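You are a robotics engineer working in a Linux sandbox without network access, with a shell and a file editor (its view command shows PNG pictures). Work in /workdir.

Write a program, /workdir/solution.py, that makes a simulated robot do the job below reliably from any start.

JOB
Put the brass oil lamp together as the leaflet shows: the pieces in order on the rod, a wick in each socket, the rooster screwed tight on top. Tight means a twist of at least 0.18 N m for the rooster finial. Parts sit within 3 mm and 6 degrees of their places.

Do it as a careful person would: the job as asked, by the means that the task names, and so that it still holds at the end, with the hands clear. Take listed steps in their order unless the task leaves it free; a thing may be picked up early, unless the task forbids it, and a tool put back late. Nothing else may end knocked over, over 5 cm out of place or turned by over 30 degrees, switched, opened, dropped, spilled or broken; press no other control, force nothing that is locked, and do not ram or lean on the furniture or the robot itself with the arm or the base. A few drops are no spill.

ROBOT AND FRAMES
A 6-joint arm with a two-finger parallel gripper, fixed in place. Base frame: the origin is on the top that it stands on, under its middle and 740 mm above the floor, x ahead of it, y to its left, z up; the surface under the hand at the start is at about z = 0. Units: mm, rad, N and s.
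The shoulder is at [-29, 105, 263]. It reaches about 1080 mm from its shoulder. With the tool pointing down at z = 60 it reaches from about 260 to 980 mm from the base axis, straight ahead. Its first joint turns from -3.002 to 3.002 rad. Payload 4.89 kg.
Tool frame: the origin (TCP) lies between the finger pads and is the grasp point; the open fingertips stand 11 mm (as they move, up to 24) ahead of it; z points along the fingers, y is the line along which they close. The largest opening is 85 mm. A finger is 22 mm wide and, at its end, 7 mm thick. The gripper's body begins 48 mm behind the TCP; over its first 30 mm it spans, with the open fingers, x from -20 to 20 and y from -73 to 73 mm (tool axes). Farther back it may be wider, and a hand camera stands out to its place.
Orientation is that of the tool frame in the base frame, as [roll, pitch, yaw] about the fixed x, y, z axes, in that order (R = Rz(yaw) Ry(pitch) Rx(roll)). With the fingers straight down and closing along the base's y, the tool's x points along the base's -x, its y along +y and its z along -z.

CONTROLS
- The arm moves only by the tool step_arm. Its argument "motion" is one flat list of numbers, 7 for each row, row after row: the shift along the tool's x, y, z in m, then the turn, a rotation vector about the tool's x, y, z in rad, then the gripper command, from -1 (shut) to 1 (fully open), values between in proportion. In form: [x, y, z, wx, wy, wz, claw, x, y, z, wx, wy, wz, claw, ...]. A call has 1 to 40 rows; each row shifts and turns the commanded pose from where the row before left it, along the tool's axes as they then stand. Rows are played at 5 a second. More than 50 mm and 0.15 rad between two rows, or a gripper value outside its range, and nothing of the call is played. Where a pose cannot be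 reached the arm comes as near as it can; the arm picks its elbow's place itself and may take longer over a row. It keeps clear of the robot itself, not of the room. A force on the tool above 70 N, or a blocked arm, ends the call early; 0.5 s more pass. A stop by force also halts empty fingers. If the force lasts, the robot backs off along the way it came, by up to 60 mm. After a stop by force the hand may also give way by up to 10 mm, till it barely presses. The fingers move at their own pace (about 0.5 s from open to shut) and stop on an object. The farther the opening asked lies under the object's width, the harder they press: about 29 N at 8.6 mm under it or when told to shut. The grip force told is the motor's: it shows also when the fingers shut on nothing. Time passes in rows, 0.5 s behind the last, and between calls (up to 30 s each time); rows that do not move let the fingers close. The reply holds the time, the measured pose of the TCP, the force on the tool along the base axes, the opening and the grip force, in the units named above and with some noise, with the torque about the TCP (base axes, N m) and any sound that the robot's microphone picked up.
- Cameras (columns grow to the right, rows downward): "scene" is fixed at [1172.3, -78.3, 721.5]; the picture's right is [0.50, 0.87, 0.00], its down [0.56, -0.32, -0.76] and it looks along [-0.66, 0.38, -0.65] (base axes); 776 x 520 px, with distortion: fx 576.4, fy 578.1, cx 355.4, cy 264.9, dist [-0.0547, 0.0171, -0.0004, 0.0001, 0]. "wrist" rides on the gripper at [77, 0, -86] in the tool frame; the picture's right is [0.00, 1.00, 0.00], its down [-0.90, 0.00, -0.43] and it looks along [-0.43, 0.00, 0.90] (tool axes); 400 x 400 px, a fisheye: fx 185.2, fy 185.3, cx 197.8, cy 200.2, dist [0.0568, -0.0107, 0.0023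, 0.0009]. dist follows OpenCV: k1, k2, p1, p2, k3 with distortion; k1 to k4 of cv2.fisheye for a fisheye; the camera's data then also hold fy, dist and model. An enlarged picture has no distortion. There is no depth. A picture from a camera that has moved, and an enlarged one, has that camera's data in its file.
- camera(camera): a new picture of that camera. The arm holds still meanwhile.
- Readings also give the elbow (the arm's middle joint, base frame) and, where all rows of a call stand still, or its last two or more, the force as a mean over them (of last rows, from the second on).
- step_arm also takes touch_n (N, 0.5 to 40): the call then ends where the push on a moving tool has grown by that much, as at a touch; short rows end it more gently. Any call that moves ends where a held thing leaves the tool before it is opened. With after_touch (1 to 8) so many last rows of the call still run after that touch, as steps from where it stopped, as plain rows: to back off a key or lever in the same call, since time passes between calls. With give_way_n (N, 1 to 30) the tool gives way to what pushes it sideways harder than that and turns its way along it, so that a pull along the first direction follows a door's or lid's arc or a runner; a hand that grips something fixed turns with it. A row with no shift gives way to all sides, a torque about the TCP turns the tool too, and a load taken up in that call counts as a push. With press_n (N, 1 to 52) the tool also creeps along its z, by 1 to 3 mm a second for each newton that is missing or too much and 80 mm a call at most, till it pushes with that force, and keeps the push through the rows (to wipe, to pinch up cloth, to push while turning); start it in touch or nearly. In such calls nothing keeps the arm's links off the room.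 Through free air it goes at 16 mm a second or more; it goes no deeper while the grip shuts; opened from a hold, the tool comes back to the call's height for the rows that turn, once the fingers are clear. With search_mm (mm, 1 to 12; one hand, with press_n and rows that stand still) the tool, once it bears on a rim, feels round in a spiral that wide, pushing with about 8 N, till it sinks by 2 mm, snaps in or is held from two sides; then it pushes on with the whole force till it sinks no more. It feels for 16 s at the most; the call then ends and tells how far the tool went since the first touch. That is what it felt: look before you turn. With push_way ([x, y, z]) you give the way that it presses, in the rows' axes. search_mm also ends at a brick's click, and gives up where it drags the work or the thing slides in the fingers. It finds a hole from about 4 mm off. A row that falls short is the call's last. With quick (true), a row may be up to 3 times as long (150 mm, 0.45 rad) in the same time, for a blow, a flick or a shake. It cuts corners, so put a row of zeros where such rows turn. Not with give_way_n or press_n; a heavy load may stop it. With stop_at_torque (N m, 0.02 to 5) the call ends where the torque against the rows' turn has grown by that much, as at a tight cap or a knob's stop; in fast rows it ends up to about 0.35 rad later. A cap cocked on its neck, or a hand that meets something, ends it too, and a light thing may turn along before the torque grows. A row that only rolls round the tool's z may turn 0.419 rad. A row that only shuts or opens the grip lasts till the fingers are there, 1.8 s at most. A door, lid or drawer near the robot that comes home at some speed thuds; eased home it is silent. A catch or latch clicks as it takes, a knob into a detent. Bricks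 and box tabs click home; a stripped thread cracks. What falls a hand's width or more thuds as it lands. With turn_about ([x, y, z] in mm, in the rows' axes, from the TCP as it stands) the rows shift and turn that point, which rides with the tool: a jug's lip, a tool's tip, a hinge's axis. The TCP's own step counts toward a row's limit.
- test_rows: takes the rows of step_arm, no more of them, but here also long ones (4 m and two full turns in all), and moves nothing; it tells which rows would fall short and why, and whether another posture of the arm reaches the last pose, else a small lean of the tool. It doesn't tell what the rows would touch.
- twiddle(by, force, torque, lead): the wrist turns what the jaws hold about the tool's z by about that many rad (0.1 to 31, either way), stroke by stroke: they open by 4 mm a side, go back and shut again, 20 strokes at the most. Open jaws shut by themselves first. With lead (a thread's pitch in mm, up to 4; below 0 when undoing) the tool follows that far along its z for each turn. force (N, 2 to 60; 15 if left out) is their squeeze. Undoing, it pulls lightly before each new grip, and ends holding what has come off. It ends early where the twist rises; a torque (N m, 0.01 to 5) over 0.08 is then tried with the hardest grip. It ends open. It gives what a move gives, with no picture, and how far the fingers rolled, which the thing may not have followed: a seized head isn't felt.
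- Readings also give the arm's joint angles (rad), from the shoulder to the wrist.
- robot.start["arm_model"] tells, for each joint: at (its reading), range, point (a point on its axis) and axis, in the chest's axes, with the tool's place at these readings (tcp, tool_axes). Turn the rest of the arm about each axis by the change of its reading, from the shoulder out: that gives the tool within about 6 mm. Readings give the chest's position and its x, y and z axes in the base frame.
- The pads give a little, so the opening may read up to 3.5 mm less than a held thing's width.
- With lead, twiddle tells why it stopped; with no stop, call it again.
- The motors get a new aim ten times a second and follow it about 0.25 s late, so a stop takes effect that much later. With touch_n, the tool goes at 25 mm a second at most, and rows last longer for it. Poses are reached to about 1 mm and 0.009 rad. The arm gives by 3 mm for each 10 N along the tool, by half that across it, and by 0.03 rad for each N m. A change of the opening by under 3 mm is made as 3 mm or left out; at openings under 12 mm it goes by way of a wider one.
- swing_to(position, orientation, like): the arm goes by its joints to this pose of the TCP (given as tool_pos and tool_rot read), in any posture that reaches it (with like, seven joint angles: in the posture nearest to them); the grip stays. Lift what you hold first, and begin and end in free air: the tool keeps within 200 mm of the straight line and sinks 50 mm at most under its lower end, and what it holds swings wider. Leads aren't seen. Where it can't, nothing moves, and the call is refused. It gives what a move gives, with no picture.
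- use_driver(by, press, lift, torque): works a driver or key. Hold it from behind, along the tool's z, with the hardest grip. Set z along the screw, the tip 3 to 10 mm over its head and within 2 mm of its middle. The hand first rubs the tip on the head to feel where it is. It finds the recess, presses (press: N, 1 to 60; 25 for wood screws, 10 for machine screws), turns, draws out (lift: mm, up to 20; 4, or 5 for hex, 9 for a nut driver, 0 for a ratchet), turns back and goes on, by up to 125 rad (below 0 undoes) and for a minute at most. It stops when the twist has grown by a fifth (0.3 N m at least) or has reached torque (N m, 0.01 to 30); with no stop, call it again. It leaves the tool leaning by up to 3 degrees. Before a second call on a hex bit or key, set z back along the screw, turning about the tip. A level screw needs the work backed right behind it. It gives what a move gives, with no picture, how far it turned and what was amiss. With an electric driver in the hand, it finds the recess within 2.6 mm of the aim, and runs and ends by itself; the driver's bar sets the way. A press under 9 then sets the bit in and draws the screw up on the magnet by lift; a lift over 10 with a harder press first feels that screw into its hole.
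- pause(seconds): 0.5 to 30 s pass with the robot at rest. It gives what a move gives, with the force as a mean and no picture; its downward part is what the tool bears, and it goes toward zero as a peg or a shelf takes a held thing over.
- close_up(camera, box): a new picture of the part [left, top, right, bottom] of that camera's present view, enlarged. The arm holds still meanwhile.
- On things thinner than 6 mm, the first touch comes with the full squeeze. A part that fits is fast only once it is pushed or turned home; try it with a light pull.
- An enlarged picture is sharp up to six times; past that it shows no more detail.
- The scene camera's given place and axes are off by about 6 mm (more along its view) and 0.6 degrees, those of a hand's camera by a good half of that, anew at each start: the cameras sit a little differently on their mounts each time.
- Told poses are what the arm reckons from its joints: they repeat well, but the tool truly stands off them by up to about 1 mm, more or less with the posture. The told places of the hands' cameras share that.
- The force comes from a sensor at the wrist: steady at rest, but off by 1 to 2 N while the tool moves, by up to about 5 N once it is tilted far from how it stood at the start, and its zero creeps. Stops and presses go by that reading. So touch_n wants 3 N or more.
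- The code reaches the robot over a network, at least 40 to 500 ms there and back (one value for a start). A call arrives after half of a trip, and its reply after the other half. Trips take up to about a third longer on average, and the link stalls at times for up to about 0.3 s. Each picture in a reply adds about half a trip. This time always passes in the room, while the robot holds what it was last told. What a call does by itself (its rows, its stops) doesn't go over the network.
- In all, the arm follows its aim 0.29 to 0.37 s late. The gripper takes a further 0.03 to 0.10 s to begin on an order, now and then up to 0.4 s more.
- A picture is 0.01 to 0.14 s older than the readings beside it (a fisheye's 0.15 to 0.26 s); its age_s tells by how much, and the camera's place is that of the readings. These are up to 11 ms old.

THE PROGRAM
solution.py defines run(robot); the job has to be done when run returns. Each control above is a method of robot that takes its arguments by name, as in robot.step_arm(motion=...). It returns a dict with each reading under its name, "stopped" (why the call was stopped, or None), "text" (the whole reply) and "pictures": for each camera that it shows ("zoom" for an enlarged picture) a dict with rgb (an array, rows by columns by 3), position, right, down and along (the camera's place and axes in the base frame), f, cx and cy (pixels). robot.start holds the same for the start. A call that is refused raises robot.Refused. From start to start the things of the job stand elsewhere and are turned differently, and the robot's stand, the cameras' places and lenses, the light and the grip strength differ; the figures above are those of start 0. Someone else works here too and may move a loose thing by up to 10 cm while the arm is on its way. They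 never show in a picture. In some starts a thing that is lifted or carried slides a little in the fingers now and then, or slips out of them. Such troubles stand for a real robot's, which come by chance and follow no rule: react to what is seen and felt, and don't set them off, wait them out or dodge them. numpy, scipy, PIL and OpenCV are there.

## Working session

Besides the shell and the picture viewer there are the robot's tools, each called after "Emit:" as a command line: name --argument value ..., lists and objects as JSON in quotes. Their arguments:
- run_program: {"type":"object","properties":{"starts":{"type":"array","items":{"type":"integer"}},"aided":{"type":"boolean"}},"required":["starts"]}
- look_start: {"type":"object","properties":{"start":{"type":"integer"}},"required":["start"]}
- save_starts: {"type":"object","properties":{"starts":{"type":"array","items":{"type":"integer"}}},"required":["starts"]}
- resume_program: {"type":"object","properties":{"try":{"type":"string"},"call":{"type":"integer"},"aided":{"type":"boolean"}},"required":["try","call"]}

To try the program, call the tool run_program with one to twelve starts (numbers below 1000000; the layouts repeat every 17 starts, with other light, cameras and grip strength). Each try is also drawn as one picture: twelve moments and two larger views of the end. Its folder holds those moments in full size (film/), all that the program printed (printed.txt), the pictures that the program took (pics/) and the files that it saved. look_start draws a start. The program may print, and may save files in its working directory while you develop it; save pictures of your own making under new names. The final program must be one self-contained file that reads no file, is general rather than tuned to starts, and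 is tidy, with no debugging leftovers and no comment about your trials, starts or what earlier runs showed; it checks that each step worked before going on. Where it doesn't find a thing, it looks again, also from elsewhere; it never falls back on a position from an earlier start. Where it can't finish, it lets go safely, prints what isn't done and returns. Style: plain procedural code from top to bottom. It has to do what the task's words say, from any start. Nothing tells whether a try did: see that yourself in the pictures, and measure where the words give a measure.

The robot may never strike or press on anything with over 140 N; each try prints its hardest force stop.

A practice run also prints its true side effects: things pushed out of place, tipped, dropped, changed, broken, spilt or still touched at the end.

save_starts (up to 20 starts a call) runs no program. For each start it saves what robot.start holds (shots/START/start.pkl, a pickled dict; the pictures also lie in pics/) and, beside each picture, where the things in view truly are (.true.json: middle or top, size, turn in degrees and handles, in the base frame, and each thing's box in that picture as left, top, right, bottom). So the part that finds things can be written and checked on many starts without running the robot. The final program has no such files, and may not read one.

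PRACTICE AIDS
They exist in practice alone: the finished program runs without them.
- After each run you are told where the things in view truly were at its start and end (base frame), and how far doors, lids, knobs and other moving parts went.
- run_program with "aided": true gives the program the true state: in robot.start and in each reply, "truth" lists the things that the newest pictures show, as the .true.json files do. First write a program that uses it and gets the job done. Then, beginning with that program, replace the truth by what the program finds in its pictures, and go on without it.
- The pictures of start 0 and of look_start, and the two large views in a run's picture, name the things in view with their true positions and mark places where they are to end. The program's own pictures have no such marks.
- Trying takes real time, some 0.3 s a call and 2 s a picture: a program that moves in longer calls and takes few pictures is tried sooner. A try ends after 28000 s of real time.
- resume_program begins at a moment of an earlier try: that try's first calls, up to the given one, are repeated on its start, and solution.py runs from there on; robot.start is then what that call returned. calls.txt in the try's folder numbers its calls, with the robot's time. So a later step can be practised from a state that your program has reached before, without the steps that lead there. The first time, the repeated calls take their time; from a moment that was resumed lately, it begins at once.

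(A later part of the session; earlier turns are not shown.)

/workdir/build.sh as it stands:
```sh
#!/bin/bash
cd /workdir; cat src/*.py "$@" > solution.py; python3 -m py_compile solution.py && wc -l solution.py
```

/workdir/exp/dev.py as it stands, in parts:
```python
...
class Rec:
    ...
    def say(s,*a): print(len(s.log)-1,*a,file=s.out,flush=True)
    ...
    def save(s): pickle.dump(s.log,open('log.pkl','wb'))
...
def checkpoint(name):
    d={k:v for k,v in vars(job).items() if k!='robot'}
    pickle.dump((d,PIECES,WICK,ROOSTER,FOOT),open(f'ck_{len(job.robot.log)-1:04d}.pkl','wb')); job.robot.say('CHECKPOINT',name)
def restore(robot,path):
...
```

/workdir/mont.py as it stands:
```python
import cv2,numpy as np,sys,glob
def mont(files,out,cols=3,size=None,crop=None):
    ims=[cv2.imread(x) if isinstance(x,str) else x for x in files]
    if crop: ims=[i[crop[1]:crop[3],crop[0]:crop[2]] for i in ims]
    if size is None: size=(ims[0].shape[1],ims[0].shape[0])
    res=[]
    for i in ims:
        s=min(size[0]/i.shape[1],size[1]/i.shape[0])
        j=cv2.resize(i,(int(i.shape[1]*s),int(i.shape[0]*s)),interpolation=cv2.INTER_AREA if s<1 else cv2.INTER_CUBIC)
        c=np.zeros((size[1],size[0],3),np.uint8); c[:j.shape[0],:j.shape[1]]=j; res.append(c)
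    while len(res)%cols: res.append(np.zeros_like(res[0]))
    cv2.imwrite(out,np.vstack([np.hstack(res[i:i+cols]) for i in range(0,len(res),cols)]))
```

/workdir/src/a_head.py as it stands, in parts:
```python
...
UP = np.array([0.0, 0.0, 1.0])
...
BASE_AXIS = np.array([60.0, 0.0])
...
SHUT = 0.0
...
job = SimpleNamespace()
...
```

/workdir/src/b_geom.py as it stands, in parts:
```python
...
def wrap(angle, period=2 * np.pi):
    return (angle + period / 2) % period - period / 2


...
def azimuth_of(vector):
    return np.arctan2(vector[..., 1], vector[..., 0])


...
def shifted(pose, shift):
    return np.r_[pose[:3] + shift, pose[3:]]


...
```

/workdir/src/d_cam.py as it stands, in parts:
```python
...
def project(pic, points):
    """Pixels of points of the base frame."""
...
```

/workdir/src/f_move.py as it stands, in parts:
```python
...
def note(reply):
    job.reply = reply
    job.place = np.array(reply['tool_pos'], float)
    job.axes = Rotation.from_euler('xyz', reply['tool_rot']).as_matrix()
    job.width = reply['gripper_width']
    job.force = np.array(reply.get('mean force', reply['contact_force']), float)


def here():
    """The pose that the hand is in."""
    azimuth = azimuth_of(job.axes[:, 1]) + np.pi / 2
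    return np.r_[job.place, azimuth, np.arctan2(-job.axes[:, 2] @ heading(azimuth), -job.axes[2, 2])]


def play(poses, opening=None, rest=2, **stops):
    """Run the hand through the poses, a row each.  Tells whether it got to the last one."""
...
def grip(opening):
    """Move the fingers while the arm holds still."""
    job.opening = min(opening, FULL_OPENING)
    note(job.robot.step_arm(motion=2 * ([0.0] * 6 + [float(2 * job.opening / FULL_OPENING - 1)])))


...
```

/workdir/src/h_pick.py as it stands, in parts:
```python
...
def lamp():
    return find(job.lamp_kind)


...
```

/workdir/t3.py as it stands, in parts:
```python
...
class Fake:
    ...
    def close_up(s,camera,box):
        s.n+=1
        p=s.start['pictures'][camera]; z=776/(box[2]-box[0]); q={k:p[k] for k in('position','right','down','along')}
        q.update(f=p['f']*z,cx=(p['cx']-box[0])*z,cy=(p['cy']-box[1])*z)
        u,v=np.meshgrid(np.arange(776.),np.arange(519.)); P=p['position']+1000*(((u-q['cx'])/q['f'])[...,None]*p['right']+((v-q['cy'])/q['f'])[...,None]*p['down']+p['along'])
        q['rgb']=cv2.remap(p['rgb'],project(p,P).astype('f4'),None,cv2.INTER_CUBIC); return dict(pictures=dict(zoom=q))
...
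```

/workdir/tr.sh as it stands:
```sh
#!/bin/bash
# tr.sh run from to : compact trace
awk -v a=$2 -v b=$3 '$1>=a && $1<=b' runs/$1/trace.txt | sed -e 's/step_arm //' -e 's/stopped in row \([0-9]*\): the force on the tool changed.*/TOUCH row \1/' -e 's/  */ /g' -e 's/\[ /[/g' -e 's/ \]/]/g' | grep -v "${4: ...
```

View /workdir/v/m.png

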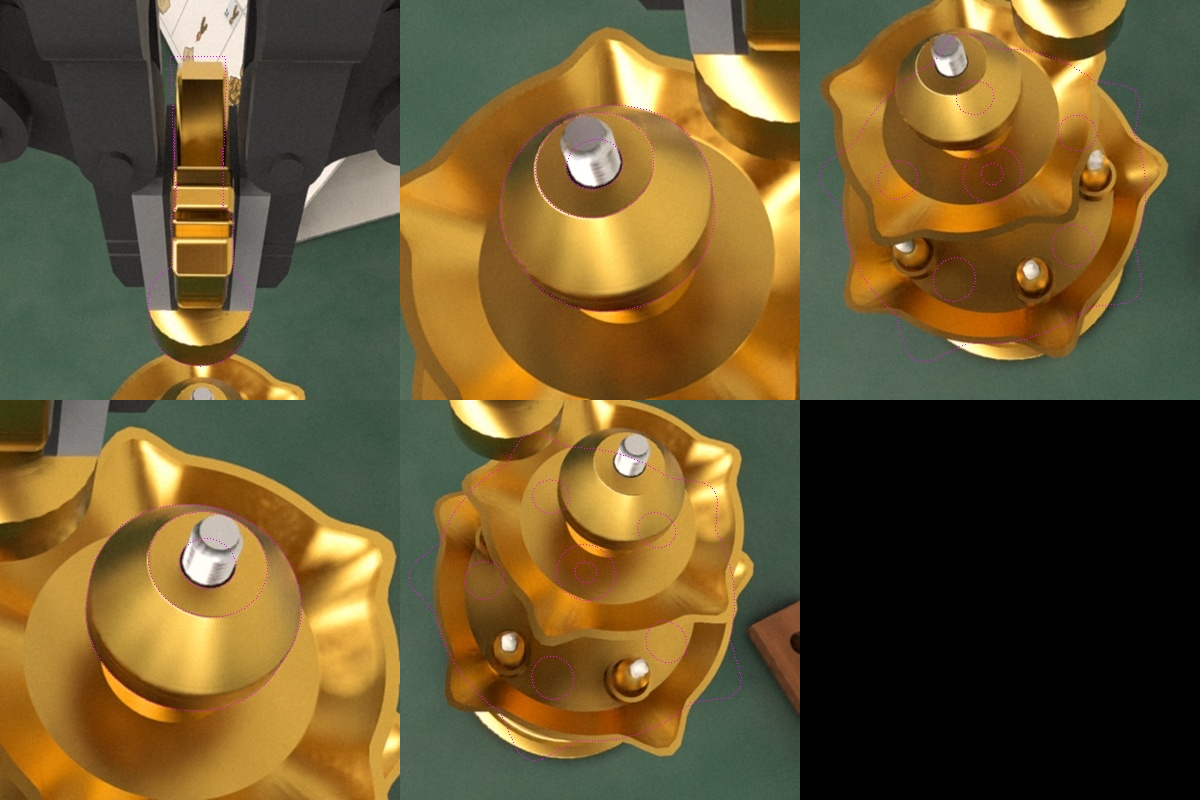

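```bash
cd /workdir && cat > exp/r4.py <<'EOF'
PITCH=1.25
def roll(pose,angle,step,pitch=0.0,**stops):
    goal=pose+[0,0,pitch*angle/2/np.pi,angle,0]
    ok=play(np.linspace(pose,goal,int(abs(angle)/step)+2)[1:],rest=2,**stops); return goal,ok
def run(robot):
    robot=Rec(robot)
    try:
        restore(robot,'/workdir/runs/016_start16/ck_0013.pkl')
        bearing=azimuth_of(lamp().place[:2]-BASE_AXIS); az=bearing+np.pi+2.2
        pose=np.r_[229.8,580.4,job.place[2]-1.5,az,0]
        pose,ok=roll(pose,-1.0,0.14,PITCH)
        ok=play(np.linspace(pose,shifted(pose,7*UP),8),touch_n=8); robot.say('pull',ok); play([pose])
        pose,ok=roll(pose,-3.9,0.14,PITCH)
        ok=play(np.linspace(pose,shifted(pose,7*UP),8),touch_n=8); robot.say('pull',ok)
        if ok: return
        pose=shifted(pose,1.5*UP); play([pose])
        for k in range(14):
            job.held=None; grip(72)
            pose,ok=roll(pose,np.pi,0.14); free=job.force
            grip(SHUT)
            if k>=5: checkpoint('stroke')
            pose,ok=roll(pose,-np.pi,0.085,PITCH,stop_at_torque=0.1)
            robot.say('stroke',k,ok,job.force-free,here()[3],pose[3])
            if not ok: break
            pose=shifted(pose,0.07*(job.force-free)*[1,1,0])
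        print(job.reply['text'])
        checkpoint('seated')
        robot.close_up(camera='scene',box=[int(v) for v in np.r_[project(job.scene,job.place-40*UP)-[65,43],project(job.scene,job.place-40*UP)+[65,43]]])
    except Trouble as e: print('TROUBLE',e)
    finally: robot.save()
EOF
./build.sh exp/dev.py exp/r4.py
```

```text
1423 solution.py
```

Emit:
resume_program --try "016_start16" --call 481

```text
start 16: the program ran to its end; ended at 935 s after 5 calls; force stops 0; side effects: lamp rooster is still touched; picture: runs/017_start16/film.png
truly, at the start (base frame, mm): oil lamp foot middle [230.0, 580.0, 119.0], turned 46.0 degrees; tall baluster middle [367.0, 461.0, 24.0], turned -143.0 degrees; flat lamp collar middle [467.0, 452.0, 7.0], turned -169.0 degrees; large oil dish middle [16.0, 379.0, 14.0], turned 25.0 degrees; ball bead middle [301.0, 342.0, 13.0], turned -28.0 degrees; waisted baluster middle [112.0, 527.0, 16.0], turned -75.0 degrees; small oil dish middle [255.0, 922.0, 12.0], turned 140.0 degrees; cone bead middle [178.0, 301.0, 10.0], turned 31.0 degrees; lamp wick middle [60.0, 599.0, 18.0], turned 139.0 degrees; lamp wick middle [42.0, 660.0, 18.0], turned 46.0 degrees; lamp wick middle [212.0, 463.0, 18.0], turned 33.0 degrees; lamp wick middle [329.0, 618.0, 18.0], turned -159.0 degrees; lamp wick middle [541.0, 739.0, 18.0], turned -142.0 degrees; rooster finial middle [363.0, 766.0, 10.0], turned 176.0 degrees; lamp leaflet middle [-258.0, 496.0, 133.0], turned 39.0 degrees
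truly, at the end (base frame, mm): oil lamp foot middle [230.0, 580.0, 119.0], turned 46.0 degrees; tall baluster middle [230.0, 580.0, 64.0], turned -101.0 degrees; large oil dish middle [235.0, 577.0, 115.0], turned 62.0 degrees; ball bead middle [230.0, 580.0, 141.0], turned -87.0 degrees; waisted baluster middle [230.0, 580.0, 170.0], turned -64.0 degrees; small oil dish middle [234.0, 579.0, 198.0], turned 81.0 degrees; cone bead middle [230.0, 580.0, 219.0], turned -50.0 degrees; lamp wick middle [268.0, 560.0, 123.0], turned -138.0 degrees; lamp wick middle [211.0, 618.0, 123.0], turned -118.0 degrees; lamp wick middle [222.0, 537.0, 123.0], turned 34.0 degrees; lamp wick middle [261.0, 610.0, 123.0], turned 21.0 degrees; rooster finial middle [230.0, 579.0, 267.0], turned 99.0 degrees; wick rack middle [233.0, 757.0, 7.0], turned 45.0 degrees
```

```bash
cd /workdir && ./tr.sh 017_start16 0 60 ZZZ 220; cat runs/017_start16/printed.txt | cut -c1-400
```

```text
1 roll<run t 921.4 n 10 [230.5 579.9 288.4] err [0.7 -0.5 7.4] F [-0.5 -4.1 2.9] T [-0.18 -0.02 0.07] w 10.0 
2 run<<module> t 923.8 n 10 [230.5 580. 288.4] err [0.7 -0.4 0.4] F [0.3 -5.2 -3.4] T [0.01 0.03 0.05] w 10.0 TOUCH row 8
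2 pull False
3 run<<module> t 925.4 n 3 [230.6 580.3 288.4] err [0.8 -0.1 7.4] F [-1.4 -10.8 14.2] T [-0.26 0.02 0.05] w 10.0 
4 roll<run t 932.4 n 30 [229.7 580.6 286.8] err [-0.1 0.2 6.6] F [-0.6 -4. 9.3] T [-0.07 0.3 0.05] w 10.0 
5 run<<module> t 935.3 n 10 [229.7 580.6 286.8] err [-0.1 0.2 -0.4] F [0.4 -0.6 -2.6] T [0.1 0.21 0.03] w 10.0 
5 pull True
```

```bash
cd /workdir && tail -22 runs/016_start16/calls.txt | cut -c1-150; tail -8 runs/017_start16/calls.txt | cut -c1-150; head -3 runs/017_start16/calls.txt | cut -c1-200
```

```text
465 892.4 s close_up
466 894.2 s step_arm
467 896.2 s step_arm
468 896.6 s close_up
469 901.4 s step_arm
470 901.8 s close_up
471 904.2 s step_arm
472 904.6 s close_up
473 905.2 s close_up
474 908.0 s step_arm
475 908.4 s close_up
476 909.0 s close_up
477 912.1 s step_arm
478 913.8 s step_arm
479 915.4 s step_arm
480 916.9 s step_arm
481 919.2 s step_arm
482 922.8 s step_arm
483 926.4 s step_arm
484 930.0 s step_arm
485 931.8 s step_arm
486 933.6 s step_arm
479 915.4 s step_arm
480 917.0 s step_arm
481 918.4 s step_arm
482 921.4 s step_arm
483 923.8 s step_arm
484 925.4 s step_arm
485 932.4 s step_arm
486 935.3 s step_arm
1 0.2 s camera
2 5.7 s step_arm
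3 6.0 s camera
```

```bash
cd /workdir && cat >> exp/dev.py <<'EOF'
    if 'tool_pos' in robot.start:
        told=job.place; note(robot.start)
        if np.linalg.norm(told-job.place)>1.5: robot.say('RESUMED ELSEWHERE',job.place-told); job.aim_place=job.aim_place+job.place-told
EOF
cat > exp/r4.py <<'EOF'
PITCH=1.25
def roll(pose,angle,step,pitch=0.0,**stops):
    goal=pose+[0,0,pitch*angle/2/np.pi,angle,0]
    ok=play(np.linspace(pose,goal,int(abs(angle)/step)+2)[1:],rest=2,**stops); return goal,ok
def run(robot):
    robot=Rec(robot)
    try:
        restore(robot,'/workdir/runs/016_start16/ck_0013.pkl')
        bearing=azimuth_of(lamp().place[:2]-BASE_AXIS); az=bearing+np.pi+2.2
        pose=np.r_[229.8,580.4,job.place[2]-1.5,az,0]
        pose,ok=roll(pose,-4.9,0.14,PITCH); z=job.place[2]
        ok=play(np.linspace(pose,shifted(pose,7*UP),8),touch_n=8); robot.say('pull',ok,job.reply['text'][:400])
        if job.place[2]>z+2.5: return
        pose[2]=z; play([pose])
        for k in range(14):
            job.held=None; grip(72)
            pose,ok=roll(pose,np.pi,0.14); free=job.force
            grip(SHUT)
            if k>=5: checkpoint('stroke')
            pose,ok=roll(pose,-np.pi,0.085,PITCH,stop_at_torque=0.1)
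            robot.say('stroke',k,ok,job.force-free,here()[3],pose[3])
            if not ok: break
            pose=shifted(pose,0.07*(job.force-free)*[1,1,0])
        print(job.reply['text'])
        checkpoint('seated')
        robot.close_up(camera='scene',box=[int(v) for v in np.r_[project(job.scene,job.place-40*UP)-[65,43],project(job.scene,job.place-40*UP)+[65,43]]])
    except Trouble as e: print('TROUBLE',e)
    finally: robot.save()
EOF
./build.sh exp/dev.py exp/r4.py
```

```text
1424 solution.py
```

Emit:
resume_program --try "016_start16" --call 481

```text
start 16: the program ran to its end; ended at 1156 s after 48 calls; force stops 0; side effects: lamp rooster is still touched; picture: runs/018_start16/film.png
truly, at the start (base frame, mm): oil lamp foot middle [230.0, 580.0, 119.0], turned 46.0 degrees; tall baluster middle [367.0, 461.0, 24.0], turned -143.0 degrees; flat lamp collar middle [467.0, 452.0, 7.0], turned -169.0 degrees; large oil dish middle [16.0, 379.0, 14.0], turned 25.0 degrees; ball bead middle [301.0, 342.0, 13.0], turned -28.0 degrees; waisted baluster middle [112.0, 527.0, 16.0], turned -75.0 degrees; small oil dish middle [255.0, 922.0, 12.0], turned 140.0 degrees; cone bead middle [178.0, 301.0, 10.0], turned 31.0 degrees; lamp wick middle [60.0, 599.0, 18.0], turned 139.0 degrees; lamp wick middle [42.0, 660.0, 18.0], turned 46.0 degrees; lamp wick middle [212.0, 463.0, 18.0], turned 33.0 degrees; lamp wick middle [329.0, 618.0, 18.0], turned -159.0 degrees; lamp wick middle [541.0, 739.0, 18.0], turned -142.0 degrees; rooster finial middle [363.0, 766.0, 10.0], turned 176.0 degrees; lamp leaflet middle [-258.0, 496.0, 133.0], turned 39.0 degrees
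truly, at the end (base frame, mm): oil lamp foot middle [231.0, 580.0, 119.0], turned 45.0 degrees; tall baluster middle [231.0, 579.0, 64.0], turned -101.0 degrees; large oil dish middle [235.0, 577.0, 115.0], turned 62.0 degrees; ball bead middle [231.0, 579.0, 141.0], turned -87.0 degrees; waisted baluster middle [230.0, 579.0, 170.0], turned -65.0 degrees; small oil dish middle [234.0, 579.0, 197.0], turned 81.0 degrees; cone bead middle [231.0, 579.0, 219.0], turned -50.0 degrees; lamp wick middle [269.0, 559.0, 123.0], turned -138.0 degrees; lamp wick middle [212.0, 618.0, 123.0], turned -119.0 degrees; lamp wick middle [223.0, 537.0, 123.0], turned 34.0 degrees; lamp wick middle [188.0, 574.0, 123.0], turned 18.0 degrees; lamp wick middle [261.0, 609.0, 123.0], turned 21.0 degrees; rooster finial middle [229.0, 579.0, 261.0], turned 23.0 degrees; wick rack middle [233.0, 757.0, 7.0], turned 45.0 degrees
time_s: 1155.6
tool_pos: [230.7, 579.8, 287.4]
tool_rot: [-3.14, 0.014, -2.733]
contact_force: [0.1, -0.5, -0.1]
wrist_torque: [0.08, 0.04, -0.05]
gripper_width: 10.0
finger_force: 23.2
joint angles: [1.066, 0.291, 0.0, 1.649, 1.951, 1.581, 0.658]
elbow: [113.0, 109.9, 670.2]
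joints allow a turn about the tool's z of: [2.269, -3.665]
chest position: [0.1, 0.0, 263.0]
chest axes: [[1.0, 0.0, 0.0], [0.0, 1.0, 0.0], [0.0, 0.0, 1.0]]
stopped in row 17: the torque grew by the amount asked; the commanded pose is now the measured one
```

```bash
cd /workdir && ./tr.sh 018_start16 0 90 ZZZ 220; cat runs/018_start16/printed.txt | cut -c1-400
```

```text
0 RESUMED ELSEWHERE [0.2 0.1 5.7]
1 roll<run t 927.1 n 38 [229.9 581.2 287.5] err [0.1 0.8 1.6] F [-3.3 -0.5 0.4] T [-0.23 0.24 0.05] w 10.0 
2 run<<module> t 929.4 n 10 [229.9 581.2 287.5] err [0.1 0.8 -5.4] F [-0.7 -0.5 -2.9] T [0.08 0.06 0.] w 10.0 TOUCH row 7
2 pull False time_s: 929.4
3 run<<module> t 930.9 n 3 [230. 581. 287.5] err [0.2 0.6 0.] F [-2.8 3. -2.8] T [-0.06 0.22 0.03] w 10.0 
4 grip<run t 933.1 n 2 [230.1 581.2 287.7] err [0.3 0.8 0.2] F [-0.3 -0.6 -0.] T [0.09 -0.01 0.03] w 72.0 
5 roll<run t 939.1 n 25 [230. 579.4 287.3] err [0.2 -1. -0.2] F [-0.3 -0.8 -0.] T [0.13 -0.07 0.03] w 72.0 
6 grip<run t 941.1 n 2 [230. 579.4 287.3] err [0.2 -1. -0.2] F [-0.5 -0.7 0.3] T [0.07 0.15 0.03] w 10.0 
7 roll<run t 950.7 n 39 [229.8 579.8 286.8] err [0. -0.6 -0.1] F [0.2 1.1 0.1] T [-0.13 0.24 0.02] w 10.0 
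7 stroke 0 True [0.51 1.85 0.11] 1.7250881525146642 1.7271609081628156
8 grip<run t 953.7 n 2 [229.7 580.1 285.8] err [-0.1 -0.3 -1.1] F [0.1 -0.5 0.] T [0.08 -0.03 0.02] w 72.0 
9 roll<run t 959.7 n 25 [230. 579.8 287.1] err [0.2 -0.7 0.2] F [-0.2 -1. -0.2] T [0.13 -0.03 0.02] w 72.0 
10 grip<run t 961.7 n 2 [229.9 579.8 287.1] err [0.1 -0.7 0.2] F [-0.5 -0.8 0.] T [0.1 0.17 -0.01] w 10.0 
11 roll<run t 973.7 n 39 [229.8 580. 286.6] err [-0. -0.5 0.4] F [0.5 0.3 -0.2] T [-0.16 0.2 0.02] w 10.0 
11 stroke 1 True [0.77 1.25 0.02] 1.7280811515475798 1.7271609081628156
12 grip<run t 976.7 n 2 [229.9 580.1 287.2] err [0.1 -0.4 0.9] F [-0.1 -0.4 -0.9] T [0.05 -0.01 0.02] w 72.0 
13 roll<run t 982.7 n 25 [230.5 579.8 287.3] err [0.6 -0.8 1.1] F [-0.5 -0.8 -0.] T [0.08 -0.06 0.03] w 72.0 
14 grip<run t 984.5 n 2 [230. 579.8 287.3] err [0.1 -0.8 1.1] F [-1.5 -0.9 0.3] T [0.05 0.13 0.01] w 10.0 
15 roll<run t 994.9 n 39 [230. 579.9 286.7] err [0.1 -0.7 1.1] F [0.4 0.6 0.3] T [-0.19 0.22 0.01] w 10.0 
15 stroke 2 True [0.94 1.34 0.34] 1.7350881525146642 1.7271609081628156
16 grip<run t 997.5 n 2 [230. 580.1 287.2] err [0.1 -0.5 1.6] F [-0. -0.5 -0.5] T [0.09 -0.02 0.02] w 72.0 
17 roll<run t 1003.5 n 25 [230.6 579.8 287.2] err [0.6 -0.9 1.6] F [-0.2 -0.6 -0.1] T [0.05 -0.04 0.01] w 72.0 
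18 grip<run t 1005.5 n 2 [230.1 579.7 287.2] err [0.1 -1. 1.6] F [-1.5 -0.8 0.2] T [0.05 0.13 0.03] w 10.0 
19 roll<run t 1015.9 n 39 [230. 579.8 286.4] err [0. -0.9 1.4] F [-0.2 0.4 0.2] T [-0.16 0.18 0.04] w 10.0 
19 stroke 3 True [-0.01 0.97 0.24] 1.742113338342758 1.7271609081628156
20 grip<run t 1018.9 n 2 [230.2 580. 287.3] err [0.2 -0.7 2.3] F [-0.2 -0.2 -1.3] T [0.03 -0.03 0.02] w 72.0 
21 roll<run t 1024.9 n 25 [230.6 580.5 287.1] err [0.6 -0.3 2.1] F [-0.2 -0.8 -0.1] T [0.11 0.01 0.02] w 72.0 
22 grip<run t 1026.7 n 2 [230.2 580.4 287.] err [0.2 -0.4 2.] F [-1.4 -1. -0.] T [0.05 0.17 0.04] w 10.0 
23 roll<run t 1035.5 n 39 [230.4 579.8 286.5] err [0.4 -1. 2.1] F [0.5 -4.8 -0.2] T [-0.17 0.26 0.05] w 10.0 
23 stroke 4 True [0.77 -4. -0.07] 1.7441159297965798 1.7271609081628156
24 grip<run t 1037.6 n 2 [230.6 580.1 286.8] err [0.6 -0.7 2.4] F [0. -0.8 -0.4] T [0.07 0.01 0.02] w 72.4 
25 roll<run t 1043.6 n 25 [230.6 579.9 286.9] err [0.6 -0.6 2.5] F [-0.3 -1. -0.] T [0.11 -0.04 0.02] w 72.4 
26 grip<run t 1045.6 n 2 [230.4 579.7 287.7] err [0.4 -0.8 3.3] F [-0.6 -0.8 0.] T [0.04 0.12 0.02] w 10.0 
26 CHECKPOINT stroke
27 roll<run t 1056.4 n 39 [230.1 580.1 286.9] err [0.1 -0.4 3.1] F [0.6 0.4 -0.5] T [-0.16 0.23 0.01] w 10.0 
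27 stroke 5 True [0.85 1.35 -0.43] 1.7450951536580728 1.7271609081628156
28 grip<run t 1059.1 n 2 [230.3 580.3 287.4] err [0.3 -0.2 3.6] F [-0. -0.5 -0.8] T [0.03 0.01 0.03] w 72.0 
29 roll<run t 1065.1 n 25 [230.4 580.1 287.3] err [0.3 -0.5 3.6] F [-0.2 -0.5 -0.4] T [0.04 -0.03 0.02] w 72.4 
30 grip<run t 1067.1 n 2 [230.2 580.1 287.3] err [0.1 -0.5 3.6] F [-0.6 -0.4 -0.3] T [0.04 0.15 0.] w 10.0 
30 CHECKPOINT stroke
31 roll<run t 1077.2 n 39 [230.2 579.9 286.8] err [0.1 -0.7 3.7] F [-0.5 0.5 -0.3] T [-0.18 0.19 0.02] w 10.0 
31 stroke 6 True [-0.32 0.97 0.09] 1.7571133383427577 1.7271609081628156
32 grip<run t 1079.8 n 2 [230.2 580. 287.4] err [0.1 -0.6 4.3] F [-0.2 -0.5 -0.9] T [0.03 -0.02 0.03] w 72.0 
33 roll<run t 1085.8 n 25 [230.5 579.9 287.2] err [0.5 -0.8 4.1] F [-0.3 -0.5 -0.] T [0.05 -0.05 0.01] w 72.0 
34 grip<run t 1087.7 n 2 [230.2 579.8 287.2] err [0.2 -0.9 4.1] F [-0.9 -0.4 0.] T [-0.01 0.17 0.02] w 10.0 
34 CHECKPOINT stroke
35 roll<run t 1100.1 n 39 [230.2 580. 286.7] err [0.2 -0.7 4.2] F [0.4 0.7 -0.1] T [-0.17 0.18 0.] w 10.0 
35 stroke 7 True [0.78 1.2 -0.04] 1.7560407804111433 1.7271609081628156
36 grip<run t 1102.7 n 2 [230.6 580.2 287.5] err [0.6 -0.5 5.] F [-0.3 -0.7 -1.] T [0.11 -0.05 0.02] w 71.6 
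37 roll<run t 1108.7 n 25 [230.9 580.1 287.4] err [0.8 -0.6 4.9] F [-0.2 -0.7 -0.4] T [0.08 -0.01 0.01] w 72.0 
38 grip<run t 1110.7 n 2 [230.5 580.1 287.4] err [0.4 -0.6 4.9] F [-1.4 -0.9 -0.3] T [0.06 0.16 0.02] w 10.0 
38 CHECKPOINT stroke
39 roll<run t 1120.3 n 39 [230.3 579.7 286.7] err [0.2 -1. 4.8] F [0.3 -0.2 0.] T [-0.14 0.2 0.02] w 10.0 
39 stroke 8 True [0.56 0.54 0.43] 1.7611223397647977 1.7271609081628156
40 grip<run t 1122.9 n 2 [230.6 579.9 287.4] err [0.5 -0.8 5.5] F [-0.1 -0.7 -0.6] T [0.07 -0.02 0.02] w 72.4 
41 roll<run t 1128.9 n 25 [230.5 579.9 287.3] err [0.4 -0.9 5.4] F [-0.2 -0.8 -0.] T [0.09 -0.06 0.04] w 72.4 
42 grip<run t 1130.9 n 2 [230.4 579.9 287.3] err [0.3 -0.9 5.4] F [-0.6 -0.6 0.2] T [0.05 0.1 -0.01] w 10.0 
42 CHECKPOINT stroke
43 roll<run t 1140.5 n 39 [230.3 579.8 286.8] err [0.2 -1. 5.6] F [0.2 0.1 -0.2] T [-0.09 0.17 0.03] w 10.0 
43 stroke 9 True [0.38 0.91 -0.22] 1.766088152514664 1.7271609081628156
44 grip<run t 1143.1 n 2 [230.6 579.9 287.5] err [0.5 -0.9 6.2] F [-0.1 -0.7 -0.9] T [0.03 -0.02 0.02] w 72.0 
45 roll<run t 1149.1 n 25 [230.5 580.1 287.6] err [0.3 -0.7 6.4] F [-0.1 -0.7 -0.3] T [0.08 0. 0.02] w 72.0 
46 grip<run t 1151.1 n 2 [230.3 580.1 287.6] err [0.1 -0.7 6.4] F [-0.5 -0.7 -0.1] T [0.07 0.12 0.03] w 10.0 
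46 CHECKPOINT stroke
47 roll<run t 1155.6 n 39 [230.7 579.8 287.4] err [0.5 -1. 6.8] F [0.1 -0.5 -0.1] T [0.08 0.04 -0.05] w 10.0 stopped in row 17: the torque grew by the amount asked; the commanded pose is now the measured one 
47 stroke 10 False [0.22 0.23 0.18] 3.5501630107388475 1.7271609081628156
47 CHECKPOINT seated
time_s: 1155.6
tool_pos: [230.7, 579.8, 287.4]
tool_rot: [-3.14, 0.014, -2.733]
contact_force: [0.1, -0.5, -0.1]
wrist_torque: [0.08, 0.04, -0.05]
gripper_width: 10.0
finger_force: 23.2
joint angles: [1.066, 0.291, 0.0, 1.649, 1.951, 1.581, 0.658]
elbow: [113.0, 109.9, 670.2]
joints allow a turn about the tool's z of: [2.269, -3.665]
chest position: [0.1, 0.0, 263.0]
chest axes: [[1.0, 0.0, 0.0], [0.0, 1.0, 0.0], [0.0, 0.0, 1.0]]
stopped in row 17: the torque grew by the amount asked; the commanded pose is now the measured one
```

```bash
cd /workdir
cat > exp/r5.py <<'EOF'
def run(robot):
    robot=Rec(robot)
    try:
        restore(robot,'/workdir/runs/018_start16/ck_0047.pkl'); job.aim_place,job.aim_axes=job.place,job.axes
        pose=here()
        for k in range(26):
            pose=pose+[0,0,0,-0.02,0]; play([pose],rest=3)
            robot.say('az',round(here()[3],3),round(wrap(pose[3]-here()[3]),3),'T',job.reply['wrist_torque'],job.reply['finger_force'])
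            if job.reply['wrist_torque'][2]>0.42: break
        print(job.reply['text'])
    except Trouble as e: print('TROUBLE',e)
    finally: robot.save()
EOF
./build.sh exp/dev.py exp/r5.py
```

```text
1408 solution.py
```

Emit:
resume_program --try "018_start16" --call 528

```text
start 16: the program ran to its end; ended at 1202 s after 26 calls; force stops 0; side effects: lamp rooster is still touched; picture: runs/019_start16/film.png
truly, at the start (base frame, mm): oil lamp foot middle [230.0, 580.0, 119.0], turned 46.0 degrees; tall baluster middle [367.0, 461.0, 24.0], turned -143.0 degrees; flat lamp collar middle [467.0, 452.0, 7.0], turned -169.0 degrees; large oil dish middle [16.0, 379.0, 14.0], turned 25.0 degrees; ball bead middle [301.0, 342.0, 13.0], turned -28.0 degrees; waisted baluster middle [112.0, 527.0, 16.0], turned -75.0 degrees; small oil dish middle [255.0, 922.0, 12.0], turned 140.0 degrees; cone bead middle [178.0, 301.0, 10.0], turned 31.0 degrees; lamp wick middle [60.0, 599.0, 18.0], turned 139.0 degrees; lamp wick middle [42.0, 660.0, 18.0], turned 46.0 degrees; lamp wick middle [212.0, 463.0, 18.0], turned 33.0 degrees; lamp wick middle [329.0, 618.0, 18.0], turned -159.0 degrees; lamp wick middle [541.0, 739.0, 18.0], turned -142.0 degrees; rooster finial middle [363.0, 766.0, 10.0], turned 176.0 degrees; lamp leaflet middle [-258.0, 496.0, 133.0], turned 39.0 degrees
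truly, at the end (base frame, mm): oil lamp foot middle [231.0, 580.0, 119.0], turned 45.0 degrees; tall baluster middle [231.0, 579.0, 64.0], turned -101.0 degrees; large oil dish middle [235.0, 577.0, 114.0], turned 61.0 degrees; ball bead middle [230.0, 579.0, 141.0], turned -88.0 degrees; waisted baluster middle [230.0, 579.0, 170.0], turned -65.0 degrees; small oil dish middle [234.0, 579.0, 197.0], turned 81.0 degrees; cone bead middle [231.0, 579.0, 219.0], turned -51.0 degrees; lamp wick middle [268.0, 559.0, 123.0], turned -138.0 degrees; lamp wick middle [212.0, 618.0, 123.0], turned -119.0 degrees; lamp wick middle [223.0, 537.0, 123.0], turned 34.0 degrees; lamp wick middle [188.0, 575.0, 123.0], turned 18.0 degrees; lamp wick middle [262.0, 609.0, 123.0], turned 20.0 degrees; rooster finial middle [229.0, 580.0, 261.0], turned -6.0 degrees; wick rack middle [233.0, 757.0, 7.0], turned 45.0 degrees
time_s: 1201.8
tool_pos: [230.8, 579.9, 287.1]
tool_rot: [-3.14, 0.014, 3.033]
contact_force: [-0.3, -0.8, 0.0]
mean force: [-0.22, -0.8, -0.02]
wrist_torque: [0.08, -0.02, 0.12]
gripper_width: 10.0
finger_force: 23.3
joint angles: [1.066, 0.295, 0.0, 1.644, 1.943, 1.585, 1.175]
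elbow: [113.2, 110.9, 670.1]
joints allow a turn about the tool's z of: [1.745, -4.189]
chest position: [0.1, 0.0, 263.0]
chest axes: [[1.0, 0.0, 0.0], [0.0, 1.0, 0.0], [0.0, 0.0, 1.0]]
```

```bash
cd /workdir && ./tr.sh 019_start16 0 90 "^[0-9]* az" 220; grep " az " runs/019_start16/trace.txt | cut -c1-80 | awk '{printf "%s ",$3}'; cat runs/019_start16/printed.txt | cut -c1-200
```

```text
1 run<<module> t 1157.4 n 4 [230.8 579.9 287.2] err [0. 0. 0.] F [-0.1 -0.6 -0.2] T [0.1 -0.05 0.09] w 10.0 
2 run<<module> t 1159.1 n 4 [230.8 579.9 287.2] err [0. 0. 0.] F [-0. -1. 0.] T [0.14 -0.03 0.09] w 10.0 
3 run<<module> t 1160.9 n 4 [230.8 579.9 287.1] err [0. 0. -0.1] F [0.1 -0.8 -0.] T [0.08 0.04 0.09] w 10.0 
4 run<<module> t 1162.7 n 4 [230.8 579.9 287.1] err [0. 0. -0.1] F [-0.2 -0.9 -0.1] T [0.09 -0.06 0.08] w 10.0 
5 run<<module> t 1164.5 n 4 [230.8 579.9 287.1] err [0. 0. -0.1] F [-0.3 -1. -0.] T [0.12 -0.05 0.09] w 10.0 
6 run<<module> t 1166.2 n 4 [230.8 579.9 287.1] err [0. 0. -0.1] F [-0.3 -0.9 0.1] T [0.1 -0.04 0.1] w 10.0 
7 run<<module> t 1168.0 n 4 [230.8 579.9 287.1] err [0. 0. -0.1] F [-0.3 -0.9 0.] T [0.13 -0.04 0.1] w 10.0 
8 run<<module> t 1169.8 n 4 [230.8 579.9 287.1] err [0. 0. -0.1] F [-0.3 -0.9 -0.1] T [0.14 -0.04 0.1] w 10.0 
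9 run<<module> t 1171.5 n 4 [230.8 579.9 287.1] err [0. 0. -0.1] F [-0.4 -0.9 0.] T [0.12 -0.06 0.1] w 10.0 
10 run<<module> t 1173.4 n 4 [230.8 579.9 287.1] err [0. 0. -0.1] F [-0.3 -0.9 -0.2] T [0.13 -0.03 0.09] w 10.0 
11 run<<module> t 1175.1 n 4 [230.8 579.9 287.1] err [0. 0. -0.1] F [-0.1 -0.8 0.] T [0.07 0. 0.09] w 10.0 
12 run<<module> t 1176.9 n 4 [230.8 579.9 287.1] err [0. 0. -0.1] F [-0.2 -0.7 0.2] T [0.05 -0.02 0.09] w 10.0 
13 run<<module> t 1178.6 n 4 [230.8 579.9 287.1] err [0. 0. -0.1] F [-0.2 -0.8 -0.] T [0.07 -0.01 0.1] w 10.0 
14 run<<module> t 1180.4 n 4 [230.8 579.9 287.1] err [0. 0. -0.1] F [-0.4 -0.9 -0.2] T [0.09 -0.07 0.09] w 10.0 
15 run<<module> t 1182.2 n 4 [230.8 579.9 287.1] err [0. 0. -0.1] F [-0.4 -0.6 -0.2] T [0.06 -0.04 0.11] w 10.0 
16 run<<module> t 1184.0 n 4 [230.8 579.9 287.1] err [0. 0. -0.1] F [-0.2 -0.6 -0.2] T [0.06 -0.05 0.09] w 10.0 
17 run<<module> t 1185.7 n 4 [230.8 579.9 287.1] err [0. 0. -0.1] F [-0.2 -0.5 -0.] T [0.05 -0.01 0.1] w 10.0 
18 run<<module> t 1187.5 n 4 [230.8 579.9 287.1] err [0. 0. -0.1] F [-0.3 -0.5 -0.] T [0.06 -0.06 0.11] w 10.0 
19 run<<module> t 1189.3 n 4 [230.8 579.9 287.1] err [0. 0. -0.1] F [-0.3 -0.6 0.] T [0.06 -0.08 0.11] w 10.0 
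20 run<<module> t 1191.1 n 4 [230.8 579.9 287.1] err [0. 0. -0.1] F [-0.4 -0.7 0.2] T [0.07 -0.07 0.13] w 10.0 
21 run<<module> t 1192.8 n 4 [230.8 579.9 287.1] err [0. 0. -0.1] F [-0.3 -0.7 0.1] T [0.06 -0.04 0.12] w 10.0 
22 run<<module> t 1194.6 n 4 [230.8 579.9 287.1] err [0. 0. -0.1] F [-0.3 -0.7 -0.2] T [0.08 -0.05 0.13] w 10.0 
23 run<<module> t 1196.4 n 4 [230.8 579.9 287.1] err [0. 0. -0.1] F [-0.2 -0.8 -0.1] T [0.06 -0.02 0.14] w 10.0 
24 run<<module> t 1198.2 n 4 [230.8 579.9 287.1] err [0. 0. -0.1] F [-0.2 -0.9 -0.1] T [0.1 -0.03 0.13] w 10.0 
25 run<<module> t 1199.9 n 4 [230.8 579.9 287.1] err [0. 0. -0.1] F [-0.2 -0.7 -0.2] T [0.08 -0.04 0.14] w 10.0 
26 run<<module> t 1201.8 n 4 [230.8 579.9 287.1] err [0. 0. -0.1] F [-0.2 -0.8 -0.] T [0.08 -0.02 0.12] w 10.0 
3.536 3.513 3.494 3.478 3.457 3.433 3.418 3.391 3.375 3.353 3.337 3.312 3.297 3.274 3.255 3.232 3.216 3.196 3.174 3.156 3.135 3.114 3.096 3.075 3.058 3.033 time_s: 1201.8
tool_pos: [230.8, 579.9, 287.1]
tool_rot: [-3.14, 0.014, 3.033]
contact_force: [-0.3, -0.8, 0.0]
mean force: [-0.22, -0.8, -0.02]
wrist_torque: [0.08, -0.02, 0.12]
gripper_width: 10.0
finger_force: 23.3
joint angles: [1.066, 0.295, 0.0, 1.644, 1.943, 1.585, 1.175]
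elbow: [113.2, 110.9, 670.1]
joints allow a turn about the tool's z of: [1.745, -4.189]
chest position: [0.1, 0.0, 263.0]
chest axes: [[1.0, 0.0, 0.0], [0.0, 1.0, 0.0], [0.0, 0.0, 1.0]]
```

```bash
cd /workdir && cat > exp/r5.py <<'EOF'
def roll(pose,angle,step,**stops):
    goal=pose+[0,0,0,angle,0]
    ok=play(np.linspace(pose,goal,int(abs(angle)/step)+2)[1:],rest=2,**stops); return goal,ok
def run(robot):
    robot=Rec(robot)
    try:
        restore(robot,'/workdir/runs/018_start16/ck_0047.pkl'); job.aim_place,job.aim_axes=job.place,job.axes
        pose=here(); total=0
        for s in range(2):
            for k in range(12 if s==0 else 22):
                pose=pose+[0,0,0,-0.14,0]; play([pose],rest=3); total+=0.14
                print(round(total,2),job.reply['wrist_torque'][2],round(wrap(pose[3]-here()[3]),3),job.width,end=' | ')
                if job.reply['wrist_torque'][2]>0.40: return
            grip(72); pose,_=roll(pose,np.pi,0.14); print('free',job.reply['wrist_torque']); grip(SHUT)
    except Trouble as e: print('TROUBLE',e)
    finally: robot.save()
EOF
./build.sh exp/dev.py exp/r5.py
```

```text
1412 solution.py
```

Emit:
resume_program --try "018_start16" --call 528

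```text
start 16: the program ran to its end; ended at 1174 s after 10 calls; force stops 0; side effects: lamp rooster is still touched; picture: runs/020_start16/film.png
truly, at the start (base frame, mm): oil lamp foot middle [230.0, 580.0, 119.0], turned 46.0 degrees; tall baluster middle [367.0, 461.0, 24.0], turned -143.0 degrees; flat lamp collar middle [467.0, 452.0, 7.0], turned -169.0 degrees; large oil dish middle [16.0, 379.0, 14.0], turned 25.0 degrees; ball bead middle [301.0, 342.0, 13.0], turned -28.0 degrees; waisted baluster middle [112.0, 527.0, 16.0], turned -75.0 degrees; small oil dish middle [255.0, 922.0, 12.0], turned 140.0 degrees; cone bead middle [178.0, 301.0, 10.0], turned 31.0 degrees; lamp wick middle [60.0, 599.0, 18.0], turned 139.0 degrees; lamp wick middle [42.0, 660.0, 18.0], turned 46.0 degrees; lamp wick middle [212.0, 463.0, 18.0], turned 33.0 degrees; lamp wick middle [329.0, 618.0, 18.0], turned -159.0 degrees; lamp wick middle [541.0, 739.0, 18.0], turned -142.0 degrees; rooster finial middle [363.0, 766.0, 10.0], turned 176.0 degrees; lamp leaflet middle [-258.0, 496.0, 133.0], turned 39.0 degrees
truly, at the end (base frame, mm): oil lamp foot middle [231.0, 580.0, 119.0], turned 45.0 degrees; tall baluster middle [231.0, 579.0, 64.0], turned -101.0 degrees; large oil dish middle [235.0, 577.0, 114.0], turned 61.0 degrees; ball bead middle [231.0, 579.0, 141.0], turned -88.0 degrees; waisted baluster middle [230.0, 579.0, 170.0], turned -65.0 degrees; small oil dish middle [234.0, 579.0, 197.0], turned 81.0 degrees; cone bead middle [231.0, 579.0, 219.0], turned -51.0 degrees; lamp wick middle [269.0, 559.0, 123.0], turned -138.0 degrees; lamp wick middle [212.0, 618.0, 123.0], turned -119.0 degrees; lamp wick middle [223.0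, 537.0, 123.0], turned 34.0 degrees; lamp wick middle [188.0, 575.0, 123.0], turned 18.0 degrees; lamp wick middle [262.0, 609.0, 123.0], turned 20.0 degrees; rooster finial middle [230.0, 581.0, 261.0], turned -55.0 degrees; wick rack middle [233.0, 757.0, 7.0], turned 45.0 degrees
0.14 0.08 -0.006 10.0 | 0.28 0.1 -0.003 10.0 | 0.42 0.1 -0.004 10.0 | 0.56 0.18 -0.008 10.0 | 0.7 0.17 -0.007 10.0 | 0.84 0.19 -0.009 10.0 | 0.98 0.29 -0.011 10.0 | 1.12 0.31 -0.015 10.0 | 1.26 0.35 -0.015 10.0 | 1.4 0.42 -0.018 10.4 |
```

```bash
cd /workdir
grep -h "check_place<set_wick" runs/01[2345]_start16/trace.txt | cut -c1-160; grep -l "check_place<set_wick" runs/*/trace.txt; grep -h "seen_on_rod\|check_place<mount" runs/01[12345]_start16/trace.txt | cut -c1-170
```

```text
25   fit check_place<set_wick wick [187.29 573.91 104.58] d [-0.12  0.58  0.58] turn [0. 0. 0.] share 0.38
52   fit check_place<set_wick wick [222.03 537.68 104.18] d [-1.35 -0.03  0.18] turn [0. 0. 0.] share 0.37
76   fit check_place<set_wick wick [266.72 560.24 104.59] d [-0.85  0.12  0.59] turn [0. 0. 0.] share 0.38
runs/014_start16/trace.txt
46   fit check_place<mount tall baluster [228.4  575.93  40.93] d [-0.63 -2.5   0.93] turn [0. 0. 0.] share 0.61
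76   fit check_place<mount flat collar [229.53 579.38  87.51] d [ 0.49  0.79 -0.49] turn [0. 0. 0.] share 0.69
106   fit check_place<mount large dish [229.09 579.32 100.92] d [ 0.    0.89 -0.08] turn [ 0.  0. -1.] share 0.64
29   fit check_place<mount ball bead [229.26 579.39 128.04] d [0.87 0.67 0.04] turn [0. 0. 0.] share 0.72
59   fit check_place<mount waisted baluster [229.44 579.86 153.64] d [-0.06  1.08 -0.36] turn [0. 0. 0.] share 0.74
141   fit check_place<mount small dish [230.06 579.85 184.35] d [ 1.13  1.23 -1.65] turn [0.  0.  4.3] share 0.29
171   fit check_place<mount cone bead [229.28 578.73 208.95] d [ 0.12 -0.27 -0.05] turn [0. 0. 0.] share 0.61
```

```bash
cd /workdir && python3 -c "
from mont import mont
import glob
fs=[glob.glob(f'runs/014_start16/fit_{k:04d}*')[0] for k in (25,52,76)]
fs+=[glob.glob(f'runs/015_start16/fit_{k:04d}*')[0] for k in (29,141,171)]
mont(fs,'v/m.png',3)"
```

```text
(no output)
```

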